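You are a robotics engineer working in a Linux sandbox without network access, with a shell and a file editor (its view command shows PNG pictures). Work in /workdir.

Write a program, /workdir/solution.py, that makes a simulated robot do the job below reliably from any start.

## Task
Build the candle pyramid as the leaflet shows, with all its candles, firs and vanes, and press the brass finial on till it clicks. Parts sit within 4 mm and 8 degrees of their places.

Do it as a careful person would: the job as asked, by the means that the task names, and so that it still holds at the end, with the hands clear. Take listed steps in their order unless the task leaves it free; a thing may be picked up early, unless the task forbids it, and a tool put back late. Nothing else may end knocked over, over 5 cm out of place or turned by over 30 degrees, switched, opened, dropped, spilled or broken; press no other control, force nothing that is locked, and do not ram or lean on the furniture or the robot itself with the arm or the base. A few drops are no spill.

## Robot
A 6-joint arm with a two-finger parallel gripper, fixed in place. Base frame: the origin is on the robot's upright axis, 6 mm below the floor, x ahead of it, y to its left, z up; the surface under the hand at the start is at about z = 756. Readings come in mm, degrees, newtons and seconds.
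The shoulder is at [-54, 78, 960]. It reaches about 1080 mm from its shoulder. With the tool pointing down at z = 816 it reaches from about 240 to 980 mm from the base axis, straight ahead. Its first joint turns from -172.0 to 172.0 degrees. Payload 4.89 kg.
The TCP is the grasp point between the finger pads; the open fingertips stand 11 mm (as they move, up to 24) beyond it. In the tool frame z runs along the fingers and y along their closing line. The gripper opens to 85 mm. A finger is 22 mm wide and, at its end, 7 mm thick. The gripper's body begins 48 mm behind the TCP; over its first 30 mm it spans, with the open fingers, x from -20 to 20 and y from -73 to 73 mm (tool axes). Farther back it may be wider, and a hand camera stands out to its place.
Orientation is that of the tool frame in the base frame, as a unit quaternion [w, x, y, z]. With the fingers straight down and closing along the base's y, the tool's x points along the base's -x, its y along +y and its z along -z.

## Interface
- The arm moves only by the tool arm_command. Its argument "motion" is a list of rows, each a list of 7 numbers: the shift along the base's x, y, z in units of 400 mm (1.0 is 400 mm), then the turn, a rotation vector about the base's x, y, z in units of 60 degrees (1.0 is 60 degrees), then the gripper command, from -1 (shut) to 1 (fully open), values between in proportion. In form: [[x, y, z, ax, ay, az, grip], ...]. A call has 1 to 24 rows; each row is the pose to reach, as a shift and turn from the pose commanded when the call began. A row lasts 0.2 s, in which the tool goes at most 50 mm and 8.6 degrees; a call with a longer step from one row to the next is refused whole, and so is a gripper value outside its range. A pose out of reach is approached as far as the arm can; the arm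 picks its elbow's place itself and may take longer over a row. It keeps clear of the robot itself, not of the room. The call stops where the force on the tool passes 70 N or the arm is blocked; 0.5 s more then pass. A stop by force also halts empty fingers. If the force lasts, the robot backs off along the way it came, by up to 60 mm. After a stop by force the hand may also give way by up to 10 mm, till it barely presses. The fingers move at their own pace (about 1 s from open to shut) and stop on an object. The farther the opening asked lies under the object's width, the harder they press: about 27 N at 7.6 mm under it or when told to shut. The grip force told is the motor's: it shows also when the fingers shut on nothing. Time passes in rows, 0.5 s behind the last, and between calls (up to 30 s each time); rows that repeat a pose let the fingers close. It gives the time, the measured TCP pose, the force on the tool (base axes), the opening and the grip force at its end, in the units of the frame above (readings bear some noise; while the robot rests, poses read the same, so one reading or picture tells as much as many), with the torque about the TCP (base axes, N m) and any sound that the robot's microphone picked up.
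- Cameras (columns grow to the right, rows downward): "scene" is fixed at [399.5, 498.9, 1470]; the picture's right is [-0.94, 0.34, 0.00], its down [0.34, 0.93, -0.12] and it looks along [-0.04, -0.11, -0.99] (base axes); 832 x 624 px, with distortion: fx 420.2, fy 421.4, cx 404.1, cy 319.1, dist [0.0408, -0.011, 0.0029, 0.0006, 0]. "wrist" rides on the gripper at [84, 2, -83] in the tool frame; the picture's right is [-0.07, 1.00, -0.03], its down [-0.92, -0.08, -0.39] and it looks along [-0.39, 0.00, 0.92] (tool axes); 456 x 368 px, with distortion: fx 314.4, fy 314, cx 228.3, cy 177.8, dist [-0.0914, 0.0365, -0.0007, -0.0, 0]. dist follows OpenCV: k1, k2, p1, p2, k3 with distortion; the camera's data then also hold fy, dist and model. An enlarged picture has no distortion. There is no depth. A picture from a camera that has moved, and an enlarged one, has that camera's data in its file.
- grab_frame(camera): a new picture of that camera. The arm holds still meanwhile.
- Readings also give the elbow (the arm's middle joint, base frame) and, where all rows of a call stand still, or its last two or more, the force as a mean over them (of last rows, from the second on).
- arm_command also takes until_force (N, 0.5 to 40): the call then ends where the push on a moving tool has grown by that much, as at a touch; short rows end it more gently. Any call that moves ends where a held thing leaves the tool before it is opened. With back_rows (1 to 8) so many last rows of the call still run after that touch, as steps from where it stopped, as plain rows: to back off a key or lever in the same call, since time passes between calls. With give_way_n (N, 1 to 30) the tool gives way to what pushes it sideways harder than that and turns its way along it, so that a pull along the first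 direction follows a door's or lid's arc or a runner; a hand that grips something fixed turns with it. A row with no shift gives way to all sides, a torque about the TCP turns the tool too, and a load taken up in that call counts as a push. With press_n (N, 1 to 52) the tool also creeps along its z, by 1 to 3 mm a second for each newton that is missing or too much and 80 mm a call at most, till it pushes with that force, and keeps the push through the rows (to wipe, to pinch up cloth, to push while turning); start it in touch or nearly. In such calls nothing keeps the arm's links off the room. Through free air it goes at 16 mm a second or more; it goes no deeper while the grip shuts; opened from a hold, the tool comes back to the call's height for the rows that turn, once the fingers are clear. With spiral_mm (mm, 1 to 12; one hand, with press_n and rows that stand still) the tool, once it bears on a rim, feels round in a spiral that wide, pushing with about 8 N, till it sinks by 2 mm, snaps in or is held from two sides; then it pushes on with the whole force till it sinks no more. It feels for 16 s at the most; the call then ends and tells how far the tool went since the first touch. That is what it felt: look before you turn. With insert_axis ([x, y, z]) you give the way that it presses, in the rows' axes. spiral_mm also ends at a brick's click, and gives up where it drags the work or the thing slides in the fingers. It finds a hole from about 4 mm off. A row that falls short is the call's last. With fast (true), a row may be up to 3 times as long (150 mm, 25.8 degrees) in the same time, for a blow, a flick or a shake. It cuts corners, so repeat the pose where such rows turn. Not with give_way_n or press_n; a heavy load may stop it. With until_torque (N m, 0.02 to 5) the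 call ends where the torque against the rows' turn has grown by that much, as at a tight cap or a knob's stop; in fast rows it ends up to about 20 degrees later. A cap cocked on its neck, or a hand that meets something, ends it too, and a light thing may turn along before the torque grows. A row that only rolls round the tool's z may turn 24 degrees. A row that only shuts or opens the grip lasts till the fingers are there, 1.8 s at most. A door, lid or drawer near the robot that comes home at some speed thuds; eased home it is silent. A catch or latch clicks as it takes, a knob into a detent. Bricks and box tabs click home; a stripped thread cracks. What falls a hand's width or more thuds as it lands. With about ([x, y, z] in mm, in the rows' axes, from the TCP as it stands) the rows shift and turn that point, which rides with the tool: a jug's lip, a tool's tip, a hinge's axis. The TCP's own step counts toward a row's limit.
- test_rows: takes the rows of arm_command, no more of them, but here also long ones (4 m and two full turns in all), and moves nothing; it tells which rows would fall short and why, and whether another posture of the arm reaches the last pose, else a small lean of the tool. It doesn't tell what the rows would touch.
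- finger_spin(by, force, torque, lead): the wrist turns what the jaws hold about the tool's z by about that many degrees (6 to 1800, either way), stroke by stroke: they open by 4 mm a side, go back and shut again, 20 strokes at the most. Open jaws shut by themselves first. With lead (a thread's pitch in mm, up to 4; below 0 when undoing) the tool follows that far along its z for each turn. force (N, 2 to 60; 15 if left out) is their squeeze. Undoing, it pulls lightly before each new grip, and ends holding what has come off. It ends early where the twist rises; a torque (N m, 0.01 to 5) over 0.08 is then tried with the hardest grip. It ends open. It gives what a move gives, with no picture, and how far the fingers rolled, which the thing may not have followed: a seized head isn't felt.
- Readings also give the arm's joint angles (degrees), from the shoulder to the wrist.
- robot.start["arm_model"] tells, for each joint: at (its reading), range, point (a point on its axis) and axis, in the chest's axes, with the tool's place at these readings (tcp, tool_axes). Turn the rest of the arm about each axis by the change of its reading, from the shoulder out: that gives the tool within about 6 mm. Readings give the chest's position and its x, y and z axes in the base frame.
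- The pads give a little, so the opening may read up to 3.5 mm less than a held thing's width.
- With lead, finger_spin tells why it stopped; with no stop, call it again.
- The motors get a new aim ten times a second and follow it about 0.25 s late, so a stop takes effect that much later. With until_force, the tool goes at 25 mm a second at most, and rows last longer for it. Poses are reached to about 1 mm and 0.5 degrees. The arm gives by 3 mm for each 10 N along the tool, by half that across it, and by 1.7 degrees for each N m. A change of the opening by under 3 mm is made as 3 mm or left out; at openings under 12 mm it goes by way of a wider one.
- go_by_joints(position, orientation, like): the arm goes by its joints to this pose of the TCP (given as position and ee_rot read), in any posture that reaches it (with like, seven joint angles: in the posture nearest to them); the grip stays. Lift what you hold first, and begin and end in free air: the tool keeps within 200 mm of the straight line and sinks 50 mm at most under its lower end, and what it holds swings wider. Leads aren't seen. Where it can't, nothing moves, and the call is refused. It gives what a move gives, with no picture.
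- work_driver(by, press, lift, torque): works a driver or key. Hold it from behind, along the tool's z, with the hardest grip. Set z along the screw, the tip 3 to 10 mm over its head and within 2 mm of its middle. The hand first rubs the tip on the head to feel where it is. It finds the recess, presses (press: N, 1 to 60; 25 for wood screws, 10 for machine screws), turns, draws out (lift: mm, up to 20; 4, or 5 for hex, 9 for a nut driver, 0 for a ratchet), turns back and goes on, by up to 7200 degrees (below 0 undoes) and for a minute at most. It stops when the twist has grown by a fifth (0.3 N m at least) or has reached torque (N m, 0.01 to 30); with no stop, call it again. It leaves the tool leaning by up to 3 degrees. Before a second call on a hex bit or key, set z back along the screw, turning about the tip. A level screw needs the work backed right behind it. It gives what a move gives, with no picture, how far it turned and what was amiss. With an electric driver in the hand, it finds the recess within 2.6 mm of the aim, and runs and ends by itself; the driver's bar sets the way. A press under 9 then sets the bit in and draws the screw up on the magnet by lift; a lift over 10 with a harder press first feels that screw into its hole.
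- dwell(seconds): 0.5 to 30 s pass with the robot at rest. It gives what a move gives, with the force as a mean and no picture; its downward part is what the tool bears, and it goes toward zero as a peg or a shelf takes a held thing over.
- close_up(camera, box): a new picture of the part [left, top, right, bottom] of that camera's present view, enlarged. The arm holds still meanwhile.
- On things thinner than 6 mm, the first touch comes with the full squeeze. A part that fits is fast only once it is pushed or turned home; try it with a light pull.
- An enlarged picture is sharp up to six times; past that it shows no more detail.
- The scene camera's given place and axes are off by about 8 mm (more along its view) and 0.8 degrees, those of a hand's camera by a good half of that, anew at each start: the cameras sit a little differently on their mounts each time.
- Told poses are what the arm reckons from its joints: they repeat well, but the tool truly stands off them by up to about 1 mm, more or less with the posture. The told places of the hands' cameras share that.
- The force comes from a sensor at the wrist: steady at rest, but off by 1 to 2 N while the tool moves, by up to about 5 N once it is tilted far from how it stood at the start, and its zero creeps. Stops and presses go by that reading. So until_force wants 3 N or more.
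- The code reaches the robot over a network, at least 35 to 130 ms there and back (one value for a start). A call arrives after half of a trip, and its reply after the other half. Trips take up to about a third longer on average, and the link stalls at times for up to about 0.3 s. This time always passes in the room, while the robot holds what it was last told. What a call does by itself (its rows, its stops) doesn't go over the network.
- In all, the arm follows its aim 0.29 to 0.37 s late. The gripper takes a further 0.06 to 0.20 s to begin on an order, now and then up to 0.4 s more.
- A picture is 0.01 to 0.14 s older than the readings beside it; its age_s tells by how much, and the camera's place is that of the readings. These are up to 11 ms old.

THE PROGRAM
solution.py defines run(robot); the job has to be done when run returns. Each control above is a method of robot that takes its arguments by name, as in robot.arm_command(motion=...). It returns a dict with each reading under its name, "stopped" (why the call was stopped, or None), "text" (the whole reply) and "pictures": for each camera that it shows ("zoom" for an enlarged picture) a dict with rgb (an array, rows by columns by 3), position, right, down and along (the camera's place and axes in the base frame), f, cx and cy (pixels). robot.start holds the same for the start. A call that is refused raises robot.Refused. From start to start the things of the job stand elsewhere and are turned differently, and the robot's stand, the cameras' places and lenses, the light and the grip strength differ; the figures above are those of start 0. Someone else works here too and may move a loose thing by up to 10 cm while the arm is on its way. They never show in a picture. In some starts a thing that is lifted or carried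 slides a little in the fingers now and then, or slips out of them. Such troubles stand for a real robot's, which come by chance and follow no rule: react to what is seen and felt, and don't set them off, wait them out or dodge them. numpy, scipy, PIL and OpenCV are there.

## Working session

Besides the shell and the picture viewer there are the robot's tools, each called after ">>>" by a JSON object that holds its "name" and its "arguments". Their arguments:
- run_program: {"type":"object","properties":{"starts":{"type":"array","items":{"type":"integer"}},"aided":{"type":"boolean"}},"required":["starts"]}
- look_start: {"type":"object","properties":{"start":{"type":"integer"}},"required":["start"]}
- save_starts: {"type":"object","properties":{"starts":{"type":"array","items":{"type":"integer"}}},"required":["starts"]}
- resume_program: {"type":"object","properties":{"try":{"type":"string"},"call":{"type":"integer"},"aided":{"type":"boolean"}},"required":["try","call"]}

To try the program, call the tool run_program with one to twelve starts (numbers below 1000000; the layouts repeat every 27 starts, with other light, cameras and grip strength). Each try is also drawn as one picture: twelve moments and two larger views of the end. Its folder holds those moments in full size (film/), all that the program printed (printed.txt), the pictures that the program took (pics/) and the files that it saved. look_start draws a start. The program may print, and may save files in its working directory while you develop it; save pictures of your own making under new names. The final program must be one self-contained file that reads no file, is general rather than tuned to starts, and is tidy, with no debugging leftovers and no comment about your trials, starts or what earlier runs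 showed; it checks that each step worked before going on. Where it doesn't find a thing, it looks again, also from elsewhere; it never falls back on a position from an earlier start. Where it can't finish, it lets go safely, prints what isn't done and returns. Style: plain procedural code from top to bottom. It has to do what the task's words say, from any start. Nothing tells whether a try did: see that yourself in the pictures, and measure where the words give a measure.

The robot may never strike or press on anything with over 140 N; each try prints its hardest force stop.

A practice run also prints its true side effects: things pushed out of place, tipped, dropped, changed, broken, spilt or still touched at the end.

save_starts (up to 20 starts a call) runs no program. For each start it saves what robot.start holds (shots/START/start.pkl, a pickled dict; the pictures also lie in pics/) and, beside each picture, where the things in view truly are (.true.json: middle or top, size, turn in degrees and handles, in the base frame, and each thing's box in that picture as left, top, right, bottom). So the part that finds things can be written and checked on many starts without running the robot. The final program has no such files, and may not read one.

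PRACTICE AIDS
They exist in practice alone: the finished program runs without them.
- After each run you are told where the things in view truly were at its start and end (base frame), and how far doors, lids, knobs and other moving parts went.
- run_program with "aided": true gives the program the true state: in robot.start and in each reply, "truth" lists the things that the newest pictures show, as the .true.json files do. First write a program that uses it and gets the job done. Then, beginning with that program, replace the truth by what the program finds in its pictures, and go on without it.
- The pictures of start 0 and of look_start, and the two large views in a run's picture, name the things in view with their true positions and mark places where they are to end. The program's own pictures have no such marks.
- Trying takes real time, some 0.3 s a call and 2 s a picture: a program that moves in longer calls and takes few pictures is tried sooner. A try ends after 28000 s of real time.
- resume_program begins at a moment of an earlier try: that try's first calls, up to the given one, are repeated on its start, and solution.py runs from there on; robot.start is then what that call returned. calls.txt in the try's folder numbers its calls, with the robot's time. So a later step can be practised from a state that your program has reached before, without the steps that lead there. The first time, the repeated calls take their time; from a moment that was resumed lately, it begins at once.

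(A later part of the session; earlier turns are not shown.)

```bash
cd /workdir && cat src/30_robot.py src/35_clear.py src/40_fit.py
```

```text
# ---------------------------------------------------------------- moving and taking pictures

class Mishap(Exception):
    """A step did not go as planned."""


def note(reply):
    tool = shift(*reply["position"])
    tool[:3, :3] = Rotation.from_quat(np.roll(reply["ee_rot"], -1)).as_matrix()
    S.update(tool=tool, width=reply["grip_width"])
    if S["held"]:
        S["held"]["pose"] = tool @ S["held"]["in hand"]
    return reply


def move(path, rest=1, **options):
    """Moves the tool through the poses. The reply's "stopped" says why, if it did not get to the end."""
    path = list(path) + [path[-1]] * rest
    for part in np.array_split(np.array(path), -(-len(path) // 24)):
        here = S["tool"]
        rows = [[*(pose[:3, 3] - here[:3, 3]) / 400, *turn_between(here, pose) / 60, S["grip"] / 42.5 - 1]
                for pose in part]
        reply = note(S["robot"].arm_command(motion=np.round(rows, 7).tolist(), **options))
        log_reply(reply, options)  #DEV
        if S["held"] and S["width"] < S["grip"] + 1.5:
            raise Mishap(f"a {forget(S['held'])} slipped out of the fingers")
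        if "out of reach" in reply["text"]:
            reply["stopped"] = reply["stopped"] or "out of reach"
        if reply["stopped"]:
            break
    return reply


def set_grip(opening, rest=1):
    S["grip"] = float(np.clip(opening, 0, 85))
    return move([S["tool"]], rest)


def camera_pose(picture):
    pose = shift(*picture["position"])
    pose[:3, :3] = Rotation.from_matrix(np.c_[picture["right"], picture["down"], picture["along"]]).as_matrix()
    return pose


def snap(points=None, margin=0.0, camera="wrist"):
    """A picture without distortion, enlarged to show the points and a margin (mm) round them."""
    lens = S["lenses"][camera]
    size = np.array(lens["rgb"].shape[1::-1], float)
    low, high, depth = 0 * size, size, 330
    if points is not None:
        local = carry(inv(S["tool"] @ S["mount"]), points)
        depth = np.maximum(local[:, 2:], 30)
        flat = np.clip(local[:, :2] / depth, -1.2, 1.2)
        spots = flat * (1 + lens["dist"][0] * norm(flat)[:, None] ** 2) * lens["f"] + [lens["cx"], lens["cy"]]
        pad = margin * lens["f"] / depth
        low, high = np.clip((spots - pad).min(0), 0, size), np.clip((spots + pad).max(0), 0, size)
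        half = size * max(((high - low) / size).max(), 1 / 6) / 2
        middle = np.clip((low + high) / 2, half, size - half)
        low, high = middle - half, middle + half
    picture = S["robot"].close_up(camera=camera, box=[int(round(k)) for k in (*low, *high)])["pictures"]["zoom"]
    view = {"rgb": picture["rgb"], "f": picture["f"], "centre": np.array([picture["cx"], picture["cy"]]),
            "eye": camera_pose(picture), "distance": np.mean(depth)}
    if camera == "wrist":
        tool = view["eye"] @ inv(S["told mount"])
        view.update(tool=tool, eye=tool @ S["mount"], width=S["width"])
    return view


def project(view, points):
    local = carry(inv(view["eye"]), points)
    return local[..., :2] / np.maximum(local[..., 2:], 1) * view["f"] + view["centre"], local[..., 2]


def in_picture(view, spots, border=3):
    return ((spots > border) & (spots < np.array(view["rgb"].shape[1::-1]) - 1 - border)).all(-1)


def sample(image, spots):
    """The image's values at an array of pixel places with two leading axes."""
    return cv2.remap(image, spots.astype(np.float32), None, cv2.INTER_LINEAR, borderMode=cv2.BORDER_REPLICATE)


def pointing_down(yaw):
    return turn(Z * yaw) @ turn(Y * 180)


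def viewpoint(target, distance, yaw, lean=(0, 0), aside=0.0):
    """A tool pose from which the hand camera has the target in its free upper middle; it leans out where need be."""
    ray = S["mount"][:3, :3] @ unit(np.array([aside, -0.12, 1]))
    upright = pointing_down(yaw) @ turn([*lean, 0])
    sight = upright[:3, :3] @ ray
    eye = target - sight * distance
    for _ in range(30):
        wanted = unit(target - eye)
        tool = turn(unit(np.cross(sight, wanted)) * angle_between(sight, wanted)) @ upright
        tool[:3, 3] = eye - carry(tool, S["mount"][:3, 3])
        short = 20 - posture(tool)[1][0]
        if short < 2:
            break
        eye = eye + unit((S["shoulder"] - eye) * [1, 1, 0]) * short * 0.6
    return tool


# ---------------------------------------------------------------- keeping clear

@functools.cache
def hand_boxes(width):
    """Boxes round the +y half of the hand: finger, palm, body, plug, the camera and its strut."""
    x, _, z = S["mount"][:3, 3]
    body = [[(-a, 0, -160), (a, b, -89)] for a, b in ((38, 19), (31, 31), (19, 38))]
    return np.vstack([finger_boxes(width), body, [[(-20, 0, -95), (20, 32, -48)], [(-59, 0, -127), (0, 18, -81)],
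                                                  [(x - 17, 0, z - 36), (x + 28, 20, z + 7)],
                                                  [(0, 0, z - 55), (x + 10, 14, z - 8)]]])


@functools.cache
def hand_corners(width):
    corners = np.array([corner for box in hand_boxes(width) for corner in itertools.product(*box.T)])
    return np.vstack([corners, corners * [1, -1, 1]])


def beyond_mat(points):
    """How far outside the mat's edge the points lie; over the mat this is negative."""
    return (abs(carry(inv(S["ground"]), points)[..., :2]) - np.array(MAT) * S["scale"]).max(-1)


def over_ground(points):
    return points[..., 2] - S["ground"][2, 3] + MAT_THICKNESS * S["scale"] * (beyond_mat(points) > 2)


def obstacles(*left_out):
    """Points on all known things and on the mat's edge."""
    rim = ring(oblong(-1, 1, -1, 1) * MAT * S["scale"], 0)
    return np.vstack([carry(S["ground"], spread(rim, np.roll(rim, -1, 0), 3)[0])]
                     + [carry(thing["pose"], thing["shape"]["skin"]) for thing in others(*left_out)])


def gap(tool, width, points, enough=12.0):
    """The least distance from the hand to the points, up to what is enough."""
    boxes, local = hand_boxes(round(width)), carry(inv(tool), points)
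    local[:, 1] = abs(local[:, 1])
    near = local[((local > boxes[:, 0].min(0) - enough) & (local < boxes[:, 1].max(0) + enough)).all(1)]
    near = near[(near[:, 2] < enough - 70) | (abs(near[:, 0]) < 20 + enough), None]
    return norm(near - np.clip(near, boxes[:, 0], boxes[:, 1])).min(initial=enough)


def arm_gap(tool, points):
    """The least distance from the wrist and the forearm to the points."""
    (joints,), _, (side,), (link,) = posture(tool)
    wrist = carry(tool, -Z * S["hand"])
    elbow = S["shoulder"] + carry(turn(Z * joints[0]) @ turn(Y * joints[1]), Z * S["upper"])
    chain = np.array([carry(tool, -Z * 180), wrist, wrist + S["wrist"] * link, wrist + S["wrist"] * link - 127 * side, elbow])
    offsets, ways = points[points[:, 2] > chain[:, 2].min() - 90, None] - chain[:-1], np.diff(chain, axis=0)
    shares = np.clip((offsets * ways).sum(-1) / norm(ways) ** 2, 0, 1)
    return norm(offsets - shares[..., None] * ways).min(initial=90) - 55


def way_out(tool):
    """The steepest way up on which what is between the open fingers does not meet them."""
    return unit(Z - tool[2, 1] * tool[:3, 1])


def climb(pose, height, way=Z):
    """Poses from this one upward; they draw in where the arm would not reach."""
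    spare = min(8.0, posture(pose)[1][0])
    return [drawn_in(shift(*way * rise) @ pose, spare) for rise in np.linspace(0, height, 1 + int(np.ceil(height / 28)))]


def route(goal):
    """A path up, over and down to the goal that keeps the hand, the arm and what is held off all known things."""
    if not S["things"]:
        return sweep(S["tool"], goal)
    held, points = S["held"], obstacles(S["held"])
    load = carry(held["in hand"], held["shape"]["skin"][::7]) if held else np.zeros((1, 3))
    hull, tree = np.vstack([hand_corners(round(S["width"])), load]), cKDTree(points)
    floor = max([S["ground"][2, 3] + 20] + [corners_of(thing)[:, 2].max() for thing in loose(*STEPS) if not held]) + 10
    for height in floor + np.arange(0, 300, 15):
        up, down = (climb(end, max(0, height - carry(end, hull)[:, 2].min())) for end in (S["tool"], goal))
        over = sweep(up[-1], down[-1])
        checked = [pose for a, b in zip(up[-1:] + over, over) for pose in line(a, b, 20)]
        if all(min(gap(pose, S["width"], points), arm_gap(pose, points),
                   tree.query(carry(pose, load), distance_upper_bound=13)[0].min()) >= 12 for pose in checked):
            return up[1:] + up[1:][-1:] + over + down[1:][-1:] + down[-2::-1]
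    return None


def travel(goal):
    """Goes to the pose by a clear route and tells whether it got there."""
    path = route(goal) if reachable(goal)[0] else None
    return bool(path) and not move(path)["stopped"]


# ---------------------------------------------------------------- fitting shapes to pictures

def hidden(view, points, things):
    """Which of the points the things or the fingers hide from the camera."""
    eye = view["eye"][:3, 3]
    covered = np.zeros(len(points), bool)
    sights = unit(points - eye)
    for thing in [*things, {"pose": view["tool"], "shape": hand_shape(round(view["width"] * 2) / 2)}]:
        shape, offset = thing["shape"], middle_of(thing) - eye
        near = ~covered & (offset @ offset - (sights @ offset) ** 2 < shape["radius"] ** 2)
        if near.any():
            planes = (shape["planes"] @ inv(thing["pose"])).astype(np.float32)
            here = points[near].astype(np.float32) @ planes[:, :3].T + (planes[:, 3] + np.float32(0.15))
            rise = (eye - points[near]).astype(np.float32) @ planes[:, :3].T
            crossing = -here / np.where(rise == 0, np.float32(1e-9), rise)
            enters = np.maximum.reduceat(np.where(rise < 0, crossing, 0), shape["pieces"], 1)
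            leaves = np.minimum.reduceat(np.where(rise >= 0, crossing, 1), shape["pieces"], 1)
            covered[near] = (enters < leaves).any(1)
    return covered


def visible_edges(view, thing, around, most=260):
    """Indices of the thing's edge points that show in the picture, and how surely each shows."""
    shape = thing["shape"]
    to_eye = carry(inv(thing["pose"]), view["eye"][:3, 3]) - shape["points"]
    front = np.einsum("ijk,ik->ij", shape["faces"], to_eye) > 0
    outline = front[:, 0] != front[:, 1]
    chosen = np.flatnonzero(outline | front[:, 0] & (shape["sharp"] | shape["rim"]))
    spots, depth = project(view, carry(thing["pose"], shape["points"][chosen]))
    seen = in_picture(view, spots) & (depth > 20)
    chosen, depth = chosen[seen], depth[seen]
    pixels = shape["lengths"][chosen] * norm(np.cross(shape["along"][chosen], unit(to_eye[chosen]))) * view["f"] / depth
    chosen = chosen[np.diff(np.floor(np.r_[0, pixels.cumsum()] / max(2.0, pixels.sum() / most))) > 0]
    chosen = chosen[~hidden(view, carry(thing["pose"], shape["points"][chosen]), [thing, *around])]
    return chosen, np.where(outline | shape["rim"], 1.0, 0.5)[chosen]


def slopes(view):
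    """The picture as brightness and two colour differences, and its slopes to the right and downward."""
    if "slopes" not in view:
        mix = np.float32([[0.33, 0.34, 0.33], [0.9, -0.9, 0], [0.4, 0.4, -0.8]])
        image = cv2.GaussianBlur(view["rgb"].astype(np.float32) @ mix.T, (0, 0), 0.6 if view["f"] < 600 else 1.0)
        view["slopes"] = image, cv2.Sobel(image, -1, 1, 0) / 8, cv2.Sobel(image, -1, 0, 1) / 8
    return view["slopes"]


def find_edges(view, points, along, reach):
    """For each edge point, the clearest picture edges beside it: their offsets (mm) along a normal and their clarity."""
    image, right, down = slopes(view)
    spots, depth = project(view, points)
    normal = unit(np.cross(points - view["eye"][:3, 3], along))
    across = (normal @ view["eye"][:3, :3])[:, :2]
    pixel = depth * norm(across) / view["f"]
    across = unit(across).astype(np.float32)[:, None]
    span = int(np.clip(reach / np.median(pixel), 3, 70)) + 1
    steps = np.arange(-span, span + 1)
    places = spots[:, None] + steps[:, None] * across
    gx, gy = sample(right, places), sample(down, places)
    slope = norm(gx * across[..., :1] + gy * across[..., 1:])
    sideways = norm(gy * across[..., :1] - gx * across[..., 1:])
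    before, at, after = slope[:, :-2], slope[:, 1:-1], slope[:, 2:]
    strength = np.maximum(at - 1.5 * sideways[:, 1:-1], 0) * (at > before) * (at >= after)
    strength /= 1.5 + 0.03 * sample(image, places[:, span - 3:span + 4:2])[..., 0].mean(1, keepdims=True)
    offsets = (steps[1:-1] + np.clip((after - before) / 2 / np.maximum(2 * at - before - after, 1e-6), -1, 1))
    best = np.argsort(-strength, 1)[:, :5]
    strength = np.take_along_axis(strength, best, 1)
    return normal, np.take_along_axis(offsets, best, 1) * pixel[:, None], strength ** 2 / (1 + strength ** 2), pixel


def gather_edges(thing, views, edges, reach):
    rows = []
    for view, (chosen, trust) in zip(views, edges):
        if len(chosen) > 5:
            points = carry(thing["pose"], thing["shape"]["points"][chosen])
            along = thing["shape"]["along"][chosen] @ thing["pose"][:3, :3].T
            rows.append((points, trust / max(1, len(chosen) / 60), *find_edges(view, points, along, reach)))
    return [np.concatenate(column) for column in zip(*rows)]


def fit(thing, views, slack=(5, 5, 5, 8, 8, 8), reach=3.0, frame=None, around=(), growth=0.0):
    """A copy of the thing, moved so that its edges lie on those in the pictures.

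    slack says how far it may be off along and about the axes of the frame; growth does so for its size.
    The copy's "support" is the share of its visible edges that were found.
    """
    frame = shift(*middle_of(thing)) if frame is None else frame
    stiffness = 1 / np.maximum(np.r_[slack[:3], np.radians(slack[3:]), growth], 1e-6) ** 2
    start, found, change = thing["pose"], dict(thing, support=0.0, shown=0.0), np.zeros(7)
    reaches = [r for r in reach / 1.7 ** np.arange(6) if r > 0.6] + [0.5, 0.5]
    for stage, tolerance in enumerate(reaches):
        if stage % 2 == 0:
            edges = [visible_edges(view, found, around) for view in views]
        columns = gather_edges(found, views, edges, 1.6 * tolerance)
        if not columns:
            return dict(thing, support=0.0, shown=0.0)
        points, trust, normal, offsets, clarity, pixel = columns
        local, normal = carry(inv(frame), points) - change[:3], normal @ frame[:3, :3]
        jacobian = np.c_[normal, np.cross(local, normal), (local * normal).sum(1)]
        width, step, rows = np.hypot(0.6 * tolerance, 0.7 * pixel)[:, None], np.zeros(7), np.arange(len(points))
        for _ in range(4):
            merit = clarity / (1 + ((offsets - (jacobian @ step)[:, None]) / width) ** 2 / 2) ** 2
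            best = merit.argmax(1)
            weight = trust * merit[rows, best] / (0.3 ** 2 + (0.7 * pixel) ** 2)
            step = np.linalg.solve(jacobian.T * weight @ jacobian + np.diag(stiffness),
                                   jacobian.T * weight @ offsets[rows, best] - stiffness * change)
        change += step
        moved = shift(*change[:3]) @ turn(np.degrees(change[3:6])) @ np.diag([*[1 + change[6]] * 3, 1])
        found.update(pose=frame @ moved @ inv(frame) @ start, shown=trust.sum(),
                     support=trust @ merit[rows, best] / trust.sum())
    return found


def calibrate(views):
    """Finds how the hand camera truly sits from points that several pictures share, and returns those points."""
    sift = cv2.SIFT_create(1500, contrastThreshold=0.01, enable_precise_upscale=True)
    rays, marks = [], []
    for view in views:
        keys, descriptions = sift.detectAndCompute(cv2.cvtColor(view["rgb"], cv2.COLOR_RGB2GRAY), None)
        rays.append(ring((np.reshape([key.pt for key in keys], (-1, 2)) - view["centre"]) / view["f"], 1))
        marks.append(descriptions)
    pairs, sights = [], []
    for i, j in itertools.combinations([k for k in range(len(views)) if len(rays[k]) > 10], 2):
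        matches = [a for a, b in cv2.BFMatcher().knnMatch(marks[i], marks[j], k=2) if a.distance < 0.7 * b.distance]
        for match in sorted(matches, key=lambda m: m.distance)[:200]:
            pairs.append((i, j))
            sights.append((rays[i][match.queryIdx], rays[j][match.trainIdx]))
    pairs, sights, tools = np.array(pairs), unit(np.array(sights)), np.array([view["tool"] for view in views])

    def mount(change):
        return S["told mount"] @ shift(*change[:3]) @ turn(change[3:] / 6)

    def meet(change):
        eyes = (tools @ mount(change))[pairs]
        a, b = np.einsum("npij,npj->pni", eyes[..., :3, :3], sights)
        gap, normal = eyes[:, 1, :3, 3] - eyes[:, 0, :3, 3], np.cross(a, b)
        miss = 400 * (normal * gap).sum(1) / np.maximum(np.hypot(norm(np.cross(gap, a)), norm(np.cross(gap, b))), 1)
        distance = (np.cross(gap, b) * normal).sum(1) / np.maximum(norm(normal), 1e-6) ** 2
        return miss, eyes[:, 0, :3, 3] + a * distance[:, None], norm(normal)

    change = np.zeros(6)
    for limit, spread_px in ((20, 3), (4, 0.7), (1.2, 0.3)):
        miss, points, parallax = meet(change)
        good = (abs(miss) < limit) & (abs(points[:, 2] - TABLE_HEIGHT - 80) < 140) & (parallax > 0.15)
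        pairs, sights = pairs[good], sights[good]
        change = least_squares(lambda c: np.r_[meet(c)[0], c / 30], change, loss="cauchy", f_scale=spread_px).x
    S["mount"] = mount(change)
    for view in views:
        view["eye"] = view["tool"] @ S["mount"]
    return meet(change)[1]
```

```bash
cd /workdir && cat src/45_search.py src/50_survey.py src/60_plan.py
```

```text
# ---------------------------------------------------------------- searching pictures for things

CELL = 2.5
LEVELS = np.r_[-8:44:4, 44:165:8]  # heights over the mat at which the pictures are laid on one another


def likeness(view, colour):
    """How well each pixel matches one of the kit's colours, from 0 to 1. Brass must also outshine what is round it."""
    if colour not in view:
        pale, deep, tolerance = map(np.float32, COLOURS[colour])
        logs = np.log(view["rgb"] + np.float32(6))
        offset = logs[..., [0, 2]] - logs[..., 1:2] - pale
        share = np.clip(offset @ (deep - pale) / ((deep - pale) @ (deep - pale)), 0, 1)
        match = 1 / (1 + (norm(offset - share[..., None] * (deep - pale)) / tolerance) ** 4)
        if colour == "brass":
            yellow, shrink = cv2.subtract(view["rgb"][..., 1], view["rgb"][..., 2]), view["distance"] / view["f"] / 2.2
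            usual = cv2.medianBlur(cv2.resize(yellow, None, fx=shrink, fy=shrink, interpolation=cv2.INTER_AREA), 21)
            match *= np.clip((np.float32(yellow) - cv2.resize(usual, yellow.shape[::-1])) / 35, 0, 1)
        view[colour] = np.uint8(255 * match)
    return view[colour] / np.float32(255)


def clues(view):
    """Per pixel: whether it is free of the fingers, its edges by their doubled compass angle, and its colour matches."""
    if "clues" not in view:
        image, gx, gy = slopes(view)
        cos2, sin2 = (gx * gx - gy * gy).sum(-1), 2 * (gx * gy).sum(-1)
        angle, slope = np.arctan2(sin2, cos2) / 2, np.hypot(cos2, sin2) ** 0.5
        across = np.stack([np.cos(angle), np.sin(angle)], -1)
        spots = np.stack(np.indices(angle.shape)[::-1], -1)
        crest = (slope >= sample(slope, spots + across)) & (slope >= sample(slope, spots - across))
        strength = (slope * crest / (2.5 + 0.04 * cv2.blur(image[..., 0], (5, 5)))) ** 3
        normal = np.dstack([across, -((spots - view["centre"]) * across).sum(-1) / view["f"]])
        normal = normal @ (inv(S["ground"]) @ view["eye"])[:3, :3].T
        compass = 2 * np.arctan2(normal[..., 1], normal[..., 0])
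        blur = 1.6 * view["f"] / 330
        edges = np.dstack([np.cos(compass), np.sin(compass)]) * (strength / (1 + strength))[..., None]
        free = np.ones(angle.shape, np.uint8)
        for (low, high), side in itertools.product(finger_boxes(view["width"]), (1, -1)):
            corners = np.array(list(itertools.product(*zip(low - 1.5, high + 1.5)))) * [1, side, 1]
            cv2.fillConvexPoly(free, cv2.convexHull(project(view, carry(view["tool"], corners))[0].astype(np.int32)), 0)
        layers = [free, cv2.GaussianBlur(edges, (0, 0), blur) * 2.3 * blur, *(likeness(view, c) for c in COLOURS)]
        view["clues"] = (np.dstack(layers) * free[..., None]).astype(np.float32)
    return view["clues"]


def stack_clues(views, low, high, levels=LEVELS):
    """The mean of all pictures' clues for each level and each cell of a patch of the ground."""
    size = np.ceil((np.array(high) - low) / CELL).astype(int)
    total = np.zeros((len(levels), size[1], size[0], 3 + len(COLOURS)), np.float32)
    for view in views:
        lens = np.array([[view["f"], 0, view["centre"][0]], [0, view["f"], view["centre"][1]], [0, 0, 1]])
        for layer, z in zip(total, levels):
            to_picture = lens @ (inv(view["eye"]) @ S["ground"] @ shift(*low, z))[:3, [0, 1, 3]] * [CELL, CELL, 1]
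            layer += cv2.warpPerspective(clues(view), to_picture, size, flags=cv2.INTER_LINEAR | cv2.WARP_INVERSE_MAP)
        del view["clues"]
    total /= total[..., :1] + np.float32(0.2)
    cells = np.stack(np.indices(size[::-1])[::-1], -1) * CELL + low
    return {"maps": np.ascontiguousarray(np.moveaxis(total, -1, 0)), "levels": np.array(levels), "cells": cells,
            "frame": S["ground"]}


def correlate(stack, channel, points, weights):
    """For each cell, the weighted sum of one clue at the points, were their origin in that cell."""
    maps = stack["maps"][channel]
    rows, columns = maps.shape[1:]
    total = np.zeros((rows, columns), np.float32)
    levels = abs(points[:, 2:] - stack["levels"]).argmin(1)
    for (x, y), k, weight in zip(np.round(points[:, :2] / CELL).astype(int), levels, np.float32(weights)):
        total[max(0, -y):rows - max(0, y), max(0, -x):columns - max(0, x)] += (
            maps[k, max(0, y):rows + min(0, y), max(0, x):columns + min(0, x)] * weight)
    return total


def scan(stack, kind, rests, allowed, count, yaws):
    """The likeliest poses of a kind of thing that rests in one of the given ways in the allowed cells."""
    shape = S["shapes"][kind]
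    best, which, poses = np.zeros(allowed.shape, np.float32), np.zeros(allowed.shape, int), []
    skin = shape["skin"][np.linspace(0, len(shape["skin"]) - 1, 29).astype(int)]
    for rest in rests:
        upward = shape["faces"] @ rest[2, :3] > 0.05
        chosen = np.flatnonzero((upward[:, 0] != upward[:, 1]) | upward[:, 0] & (shape["sharp"] | shape["rim"]))
        lengths = (shape["lengths"] * (1 + shape["rim"]))[chosen].cumsum()
        chosen = chosen[np.searchsorted(lengths, np.arange(0.5, 47) / 47 * lengths[-1])]
        for yaw in yaws if kind not in ROUND or rest[2, 2] < 0.99 else [0]:
            pose = turn(Z * yaw) @ shift(*-carry(rest, shape["middle"])[:2]) @ rest
            points = carry(pose, shape["points"][chosen])
            compass = 2 * np.radians(bearing(pose[:3, :3] @ shape["along"][chosen].T) + 90)
            edges = correlate(stack, 1, points, np.cos(compass) / 47) + correlate(stack, 2, points, np.sin(compass) / 47)
            colour = correlate(stack, 3 + list(COLOURS).index(PAINT[kind]), carry(pose, skin), np.full(29, 1 / 29))
            score = (edges + 0.1) * (colour + 0.1)
            which[score > best] = len(poses)
            best = np.maximum(best, score)
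            poses.append(pose)
    best *= allowed
    peaks = sorted(zip(*np.nonzero((best == cv2.dilate(best, np.ones((7, 7)))) & (best > 0.04))), key=lambda at: -best[at])
    return [(best[at], stack["frame"] @ shift(*stack["cells"][at]) @ poses[which[at]]) for at in peaks[:count]]


def resting(kind, rotation):
    """The pose, so turned, in which the thing just touches the plane z = 0."""
    return shift(z=-carry(rotation, S["shapes"][kind]["corners"])[:, 2].min()) @ rotation


def lying_vane(roll):
    poses = [resting("vane", turn(Y * pitch) @ turn(X * roll)) for pitch in range(-15, 16)]
    return min(poses, key=lambda pose: carry(pose, [35, 0, 5])[2])


def rest_groups(kind):
    """The ways in which a kind of thing may rest, in groups from the usual to the rare."""
    if kind == "vane":
        return [[resting(kind, turn(Y * 3))], [lying_vane(roll) for roll in range(-90, 91, 22)],
                [lying_vane(roll) for roll in range(110, 251, 28)]]
    if kind in ROUND:
        tilts = [[0], [90, 103], [75, 60, 45, 25, 120]]
        return [[resting(kind, turn(Y * tilt)) for tilt in group] for group in tilts]
    leaning = [turn(Y * (7 if kind == "crossbar" else 14)) @ turn(Z * spin) for spin in
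               {"crossbar": (0,), "hub": (0, 30), "turntable": (0, 40, 80)}[kind]]
    over = {"crossbar": turn(X * 90), "hub": turn(Y * 90), "turntable": turn(Y * 147)}[kind]
    return [[np.eye(4)], [resting(kind, rotation) for rotation in leaning], [resting(kind, over)]]


def judge(thing, views, around):
    """Gives a fitted thing its merit, from 0 to 1, by its edges and its colour."""
    skin = thing["shape"]["skin"]
    points = carry(thing["pose"], skin[np.linspace(0, len(skin) - 1, 97).astype(int)])
    matches = [0.0]
    for view in views:
        spots = project(view, points)[0]
        seen = in_picture(view, spots)
        seen[seen] = ~hidden(view, points[seen], around)
        if seen.any():
            matches += list(sample(likeness(view, PAINT[thing["kind"]]), spots[None, seen])[0])
    edges = thing["support"] / FAINT.get(thing["kind"], 1) * min(1, thing["shown"] / 20)
    return dict(thing, merit=edges * min(1, np.mean(matches) / 0.6))


def overlap(a, b):
    if norm(middle_of(a) - middle_of(b)) > a["shape"]["radius"] + b["shape"]["radius"]:
        return False
    same = a["kind"] == b["kind"]
    return (depth_in(b, carry(a["pose"], a["shape"]["skin"][::3])) > (-3 if same else -0.5)).mean() > 0.33


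def accept(guesses, enough):
    """Takes the best guesses for what is missing; one that has misled before counts for less."""
    merits = [guess["merit"] * 0.75 ** sum(overlap(guess, old) for old in S["lost"] if old["kind"] == guess["kind"])
              for guess in guesses]
    for merit, guess in sorted(zip(merits, guesses), key=lambda pair: -pair[0]):
        if merit > enough and missing(guess["kind"]) and not any(overlap(guess, known) for known in S["things"]):
            S["things"].append(guess)


def search(kinds, views, low, high):
    """Adds to the known things those that are missing, as far as the pictures show them on this patch of ground."""
    stack = stack_clues(views, low, high)
    cells = carry(S["ground"], np.dstack([stack["cells"], np.zeros(stack["cells"].shape[:2])]))
    edge, on_base = beyond_mat(cells), (abs(carry(inv(S["base"]["pose"]), cells)[..., :2]) < [115, 70]).all(-1)
    on_table = edge > -25
    for leaflet in loose("leaflet"):
        on_table &= (abs(carry(inv(level(leaflet["pose"])), cells)[..., :2] - [0, 200]) > 195).any(-1)
    floors = [(0, edge < 25), (-MAT_THICKNESS, on_table), (BASE_THICKNESS, on_base)]
    guesses = []
    for rarity, enough in ((0, 0.45), (1, 0.4), (2, 0.3)):
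        for kind in kinds:
            if missing(kind) and rarity < len(rest_groups(kind)):
                period = PERIOD.get(kind, 360) if rarity == 0 else 360
                yaws = np.arange(0, period, np.clip(200 // S["shapes"][kind]["radius"], 2, 10))
                scans = [found for height, allowed in floors if allowed.any() for found in scan(
                    stack, kind, shift(z=height * S["scale"]) @ rest_groups(kind)[rarity], allowed, 12, yaws)]
                fresh = [new_thing(kind, pose) for _, pose in sorted(scans, key=lambda found: -found[0])]
                fresh = [thing for thing in fresh if not any(overlap(thing, known) for known in S["things"])]
                guesses += [judge(fit(thing, views, (5, 5, 4, 10, 10, 10), around=S["things"]), views, S["things"])
                            for thing in fresh[:2 * missing(kind) + 2]]
        accept(guesses, enough)


def missing(kind):
    return STEPS.get(kind, 1) - sum(thing["kind"] == kind for thing in S["things"])


# ---------------------------------------------------------------- surveying the table

TABLE_HEIGHT = 756.0  # roughly; the pictures give the true one
TABLE = (-450, -250), (450, 380)  # the corners of the ground round the mat's middle where parts may lie


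def mat_guesses(view):
    """Poses where an orange plate lies in a blue mat on a table that is not blue, the likeliest first."""
    cell, cells = 8.0, np.arange(-140, 141)
    ground = np.stack([*np.meshgrid(cells * cell, cells * cell), np.full((len(cells),) * 2, TABLE_HEIGHT + 12)], -1)
    spots, _ = project(view, ground)
    colour = sample(view["rgb"], spots) + np.float32(8)
    seen = (in_picture(view, spots) & (norm(ground[..., :2]) > 220)).astype(np.float32)
    blue = np.clip(np.log(colour[..., 2] / colour[..., 0]), -1.0, 0.3) * seen
    x, y = np.meshgrid(*[np.arange(-52, 53) * cell] * 2)
    guesses = []
    for yaw in range(-180, 180, 3):
        cos, sin = np.cos(np.radians(yaw)), np.sin(np.radians(yaw))
        u, v = x * cos + y * sin, y * cos - x * sin
        mat, plate = np.maximum(abs(u) - 330, abs(v) - 148), np.maximum(abs(u - 10) - 105, abs(v - 42) - 62)
        means = []
        for zone in (plate < -8, (plate > 12) & (plate < 45), (mat < 0) & (plate > 12), (mat > 5) & (mat < 35)):
            kernel = (zone / zone.sum()).astype(np.float32)
            share = cv2.filter2D(seen, -1, kernel, borderType=cv2.BORDER_CONSTANT)
            mean = cv2.filter2D(blue, -1, kernel, borderType=cv2.BORDER_CONSTANT) / np.maximum(share, 0.01)
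            means.append(np.where(share > 0.45, mean, np.nan))
        score = np.nan_to_num(np.maximum(means[1] - means[0], 0) * np.maximum(means[2] - means[3], 0))
        best = np.unravel_index(score.argmax(), score.shape)
        guesses.append((np.sqrt(score[best]), shift(*ground[best] - 4 * Z) @ turn(Z * yaw)))
    distinct = []
    for score, pose in sorted(guesses, key=lambda guess: -guess[0]):
        if score > 0.2 and all(norm(pose[:3, 3] - other[:3, 3]) > 200 for _, other in distinct):
            distinct.append((score, pose))
    return distinct


def facing(point, offset=0.0):
    """The tool's heading at that point with its last joint turned by the offset."""
    return posture(shift(*point))[0][0, 0] + offset


def overview(mat):
    """Wide pictures of the mat and the table round it, each spot from three sides."""
    spots = [(-270, 140), (-240, -70), (0, -80), (240, -70), (280, 110)]
    if norm(carry(mat, [-270, 140, 0]) - S["tool"][:3, 3]) > norm(carry(mat, [280, 110, 0]) - S["tool"][:3, 3]):
        spots.reverse()
    views, side = [], -np.sign(posture(S["tool"])[0][0, 5] + 1e-6)
    for offset in (115 * side, 0, -115 * side):
        for u, v in spots:
            target = carry(mat, [u, v, 0])
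            if travel(viewpoint(target, 365, facing(target, offset))):
                views.append(snap())
        spots.reverse()
    return views


def base_views(middle):
    """Closer pictures of the base, with the hand leaning all ways."""
    views, side = [], -np.sign(posture(S["tool"])[0][0, 5] + 1e-6)
    for offset, lean in ((150, (0, -12)), (80, (0, 18)), (60, (18, -24)), (0, (0, 20)), (-60, (-18, -24)), (-80, (0, 18))):
        if travel(viewpoint(middle, 330, facing(middle, offset * side), (lean[0] * side, lean[1]))):
            views.append(snap([middle], 120))
    return views


def find_base(rough, points, wide, close):
    """Finds the base, which gives the kit's size and the height of the mat. Tells whether it is there."""
    local = carry(inv(rough), points)
    heights = local[(abs(local[:, :2] - [12, 42]) < [95, 50]).all(1), 2]
    if len(heights) < 10:
        return False
    make_shapes(0.96)
    S["ground"] = rough @ shift(z=np.median(heights))
    stack = stack_clues(wide, (-180, -110), (200, 190), [0])
    guesses = scan(stack, "base", [np.eye(4)], np.ones(stack["cells"].shape[:2]), 3, range(-12, 13, 2))
    fits = [fit(new_thing("base", pose), wide + close, (9, 9, 9, 0, 0, 5), 6, pose, growth=0.05) for _, pose in guesses]
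    base = max(fits, key=lambda thing: thing["support"], default={"support": 0})
    if base["support"] < 0.35:
        return False
    make_shapes(0.96 * norm(base["pose"][:3, 0]))
    S["base"] = dict(new_thing("base", level(base["pose"])), built=True)
    S["ground"] = S["base"]["pose"] @ shift(z=-BASE_THICKNESS * S["scale"])
    S["things"] = [S["base"]]
    return True


def find_furniture(views):
    """Finds the mat, whose middle becomes the origin of the ground, the racks on it and the leaflet behind it."""
    stack = stack_clues(views, (-480, -330), (480, 400), [0, 7, 13, *range(30, 250, 20)])
    blue, score = 3 + list(COLOURS).index("blue"), 0
    for side in (-1, 1):
        x, y = np.array(MAT) * S["scale"] - MAT_BORDER + 4 * side
        band = spread(ring(oblong(-x, x, -y, y), 0), np.roll(ring(oblong(-x, x, -y, y), 0), -1, 0), 8)[0]
        score -= correlate(stack, blue, band, np.full(len(band), side))
    score[norm(stack["cells"]) > 110] = -np.inf
    S["ground"] = S["ground"] @ shift(*stack["cells"].reshape(-1, 2)[score.argmax()])
    edge = beyond_mat(carry(stack["frame"], np.dstack([stack["cells"], np.zeros(score.shape)])))
    behind = (edge > 0) & (stack["cells"][..., 1] > 100)
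    guesses = [fit(new_thing("leaflet", pose), views, (9, 9, 2, 0.5, 0, 3), 8, level(pose))
               for _, pose in scan(stack, "leaflet", [shift(z=-4) @ turn(X * 60)], behind, 5, range(-16, 17))]
    guesses += [fit(new_thing(kind, pose @ shift(along)), views, (5, 5, 0.3, 0, 0, 4), around=S["things"]) for kind in RACKS
                for _, pose in scan(stack, kind, [np.eye(4)], edge < -35, 9, range(76, 105, 2)) for along in (-7, 0, 7)]
    accept([judge(guess, views, []) for guess in guesses], 0.2)


def survey():
    """Finds the base, the furniture round it and the parts. Tells whether the base was found."""
    for swing in (0, 40, -80):
        if swing:
            travel(turn_about(S["shoulder"], Z * swing) @ S["tool"])
        for _, rough in mat_guesses(snap(camera="scene"))[:2]:
            wide, close = overview(rough), base_views(carry(rough, [12, 42, 17]))
            if len(wide + close) > 8 and find_base(rough, calibrate(wide + close), wide, close):
                find_furniture(wide)
                search(STEPS, wide, *TABLE)
                return True
    return False


# ---------------------------------------------------------------- planning grasps

# Where each part may be held, as x and z in its own frame.
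HOLDS = {"candle": [(0, 54)], "turntable": [(0, 22)], "fir": [(0, 13)], "shaft": [(0, 98), (0, 60)],
         "pillar": [(0, 85), (0, 107)], "crossbar": [(x, 6) for x in (0, 25, -25, 50, -50, 70, -70)],
         "hub": [(0, 8)], "vane": [(7.5, 5.2), (15.5, 5.2)], "finial": [(0, 15)]}
# How far the fingers' closing line may be rolled from a part's y about its x.
ROLLS = {"vane": [face + skew for face in (0, 90, 180, 270) for skew in (0, 15, -15)], "crossbar": (0, 7, -7, 14, -14),
         "finial": (0, 90)}
PLAY = 6.5  # how much wider than a part the fingers open


def pinch(points, aside, depth):
    """Where along y pads close on the points when their tips go this deep, and a cost for how poorly they hold."""
    between = points[(abs(points[:, 0] - aside) < 11) & (points[:, 2] < depth) & (points[:, 2] > depth - 37.5)]
    low, high = between[:, 1].min(initial=99), between[:, 1].max(initial=-99)
    if not 8 < high - low < 75:
        return low, high, np.inf
    patches = [between[abs(between[:, 1] - side) < 0.04] for side in (low, high)]
    length = max(norm(np.ptp(patch, axis=0)) for patch in patches)
    bites = np.array([depth - patch[:, 2].min() for patch in patches])
    return low, high, 50 / length + (16 / (bites + 0.5)).sum() if length > 5 and bites.max() > 2 else np.inf


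@functools.cache
def grasps(kind):
    """Ways to hold a part: the tool's pose in the part's frame, the width there and a cost."""
    shape, found = S["shapes"][kind], []
    surface = np.vstack([shape["points"], make_shape(*kit_solids()[kind], S["scale"], 0.3)["skin"]])
    pitches = range(-30, 31, 15) if kind in ("vane", "hub", "turntable") else [45, -45, 55, -55, *range(-70, 71, 10)]
    for (x, z), roll, pitch in itertools.product(HOLDS[kind], ROLLS.get(kind, [0]), pitches):
        frame = shift(x * S["scale"], 0, z * S["scale"]) @ turn(X * roll) @ turn(Y * (180 + pitch))
        local = carry(inv(frame), surface)
        for aside, depth in itertools.product((0, 6, -6) if kind in ROUND else [0], (-6, -4.5, -3, -1.5, 0, 1.2, 2.5, 4, 5.5, 10, 18)):
            low, high, cost = pinch(local, aside, depth)
            if cost == np.inf:
                continue
            tool = frame @ shift(aside, (low + high) / 2, depth - fingertip(high - low))
            if gap(tool, high - low + PLAY, shape["skin"]) > 2.5:
                cost += 0.3 * abs(aside) + 0.25 * abs(x) + 0.8 * abs(wrap(roll, 90)) + 0.03 * max(0, pitch)
                spins = range(0, PERIOD[kind], 15) if kind in ("turntable", "hub") else [0]
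                found += [{"tool": turn(Z * spin) @ tool, "width": high - low, "cost": cost} for spin in spins]
                if kind == "vane":
                    found.append({"tool": tool @ turn(Z * 180), "width": high - low, "cost": cost + 5})
    return found


def alike(kind):
    """The turns of a part that leave it looking the same."""
    turns = np.array([turn(Z * spin) for spin in range(0, 360, 15 if kind in ROUND else PERIOD.get(kind, 360))])
    if kind in ("pillar", "crossbar"):
        return np.vstack([turns, turns @ turn_about(S["shapes"][kind]["middle"], X * 180)])
    return turns


def strain(tools):
    """A cost for each tool pose from its lean and from the arm's posture; infinite where the arm can't take it."""
    lean, (joints, stretch, _, _) = angle_between(tools[:, :3, 2], -Z), posture(tools)
    cost = (0.2 * lean + 0.002 * lean ** 2 + 0.004 * abs(joints[:, 5]) + 0.3 * np.maximum(0, joints[:, 2] - 140)
            + 0.1 * np.maximum(0, 25 - stretch))
    allowed = reachable(tools, 3) & reachable(shift(z=20) @ tools, 3) & (lean < 58) & (abs(joints[:, 5]) < 168)
    return np.where(allowed, cost, np.inf)


def crowding(tool, width, points, limit):
    """A cost for how closely the hand passes other things at a grasp and on its way there."""
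    corners = carry(tool, np.vstack([hand_corners(round(width)), hand_corners(round(width + PLAY))]))
    tight = over_ground(corners).min()
    if tight < 1:
        return np.inf
    points = points[points[:, 2] > corners[:, 2].min() - 2.5]
    beside, room = points[points[:, 2] > corners[:, 2].min()], 10.0
    tight = min(tight, gap(tool, width, points, 2.5), gap(tool, width + PLAY, points, 2.5))
    for rise in (0, 12, 28, 50, 80, 120):
        pose = drawn_in(shift(*way_out(tool) * rise) @ tool, 5) if rise > 30 else shift(*way_out(tool) * rise) @ tool
        room = gap(pose, width + PLAY, beside, room)
        cost = 4 * (2.5 - tight) + 0.17 * (10 - room) ** 2
        if tight < 0.9 or room < 1.3 or cost > limit:
            return np.inf
    return cost if arm_gap(tool, beside) > 15 else np.inf


def best_pose(poses, grasp, points, limit=np.inf):
    """The cost and the index of that pose of a part in which this grasp is easiest."""
    tools, best = poses @ grasp["tool"], (np.inf, None)
    costs = strain(tools) + S["dice"].random(len(tools)) * min(3 * S["setbacks"], 8)
    for k in np.argsort(costs):
        if costs[k] < limit:
            total = costs[k] + crowding(tools[k], grasp["width"], points, limit - costs[k])
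            if total < limit:
                best, limit = (total, k), total - 0.3
    return best


def near_obstacles(thing, poses):
    points = obstacles(thing)
    distance = cKDTree(poses[:, :2, 3]).query(points[:, :2])[0]
    return points[distance < thing["shape"]["radius"] + 70 + 2 * np.maximum(0, points[:, 2] - poses[:, 2, 3].min())]


def plan(thing, places, limit=np.inf):
    """The cheapest way to take the thing where it is and bring it to one of the places, or None."""
    turns = alike(thing["kind"])
    starts, ends = thing["pose"] @ turns, np.vstack([place @ turns for place in places])
    here, there, best = near_obstacles(thing, starts), near_obstacles(thing, ends), None
    options = [(grasp["cost"] + strain(ends @ grasp["tool"]).min(), strain(starts @ grasp["tool"]).min(), grasp)
               for grasp in grasps(thing["kind"])]
    for least, _, grasp in sorted(options, key=lambda option: option[0] + option[1]):
        taking, start = best_pose(starts, grasp, here, limit - least) if least < limit else (np.inf, None)
        if start is not None:
            putting, end = best_pose(ends, grasp, there, limit - grasp["cost"] - taking)
            if end is not None:
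                best = {"grasp": turns[start] @ grasp["tool"], "width": grasp["width"], "place": end // len(turns),
                        "cost": grasp["cost"] + taking + putting}
                limit = best["cost"] - 1
    return best
```

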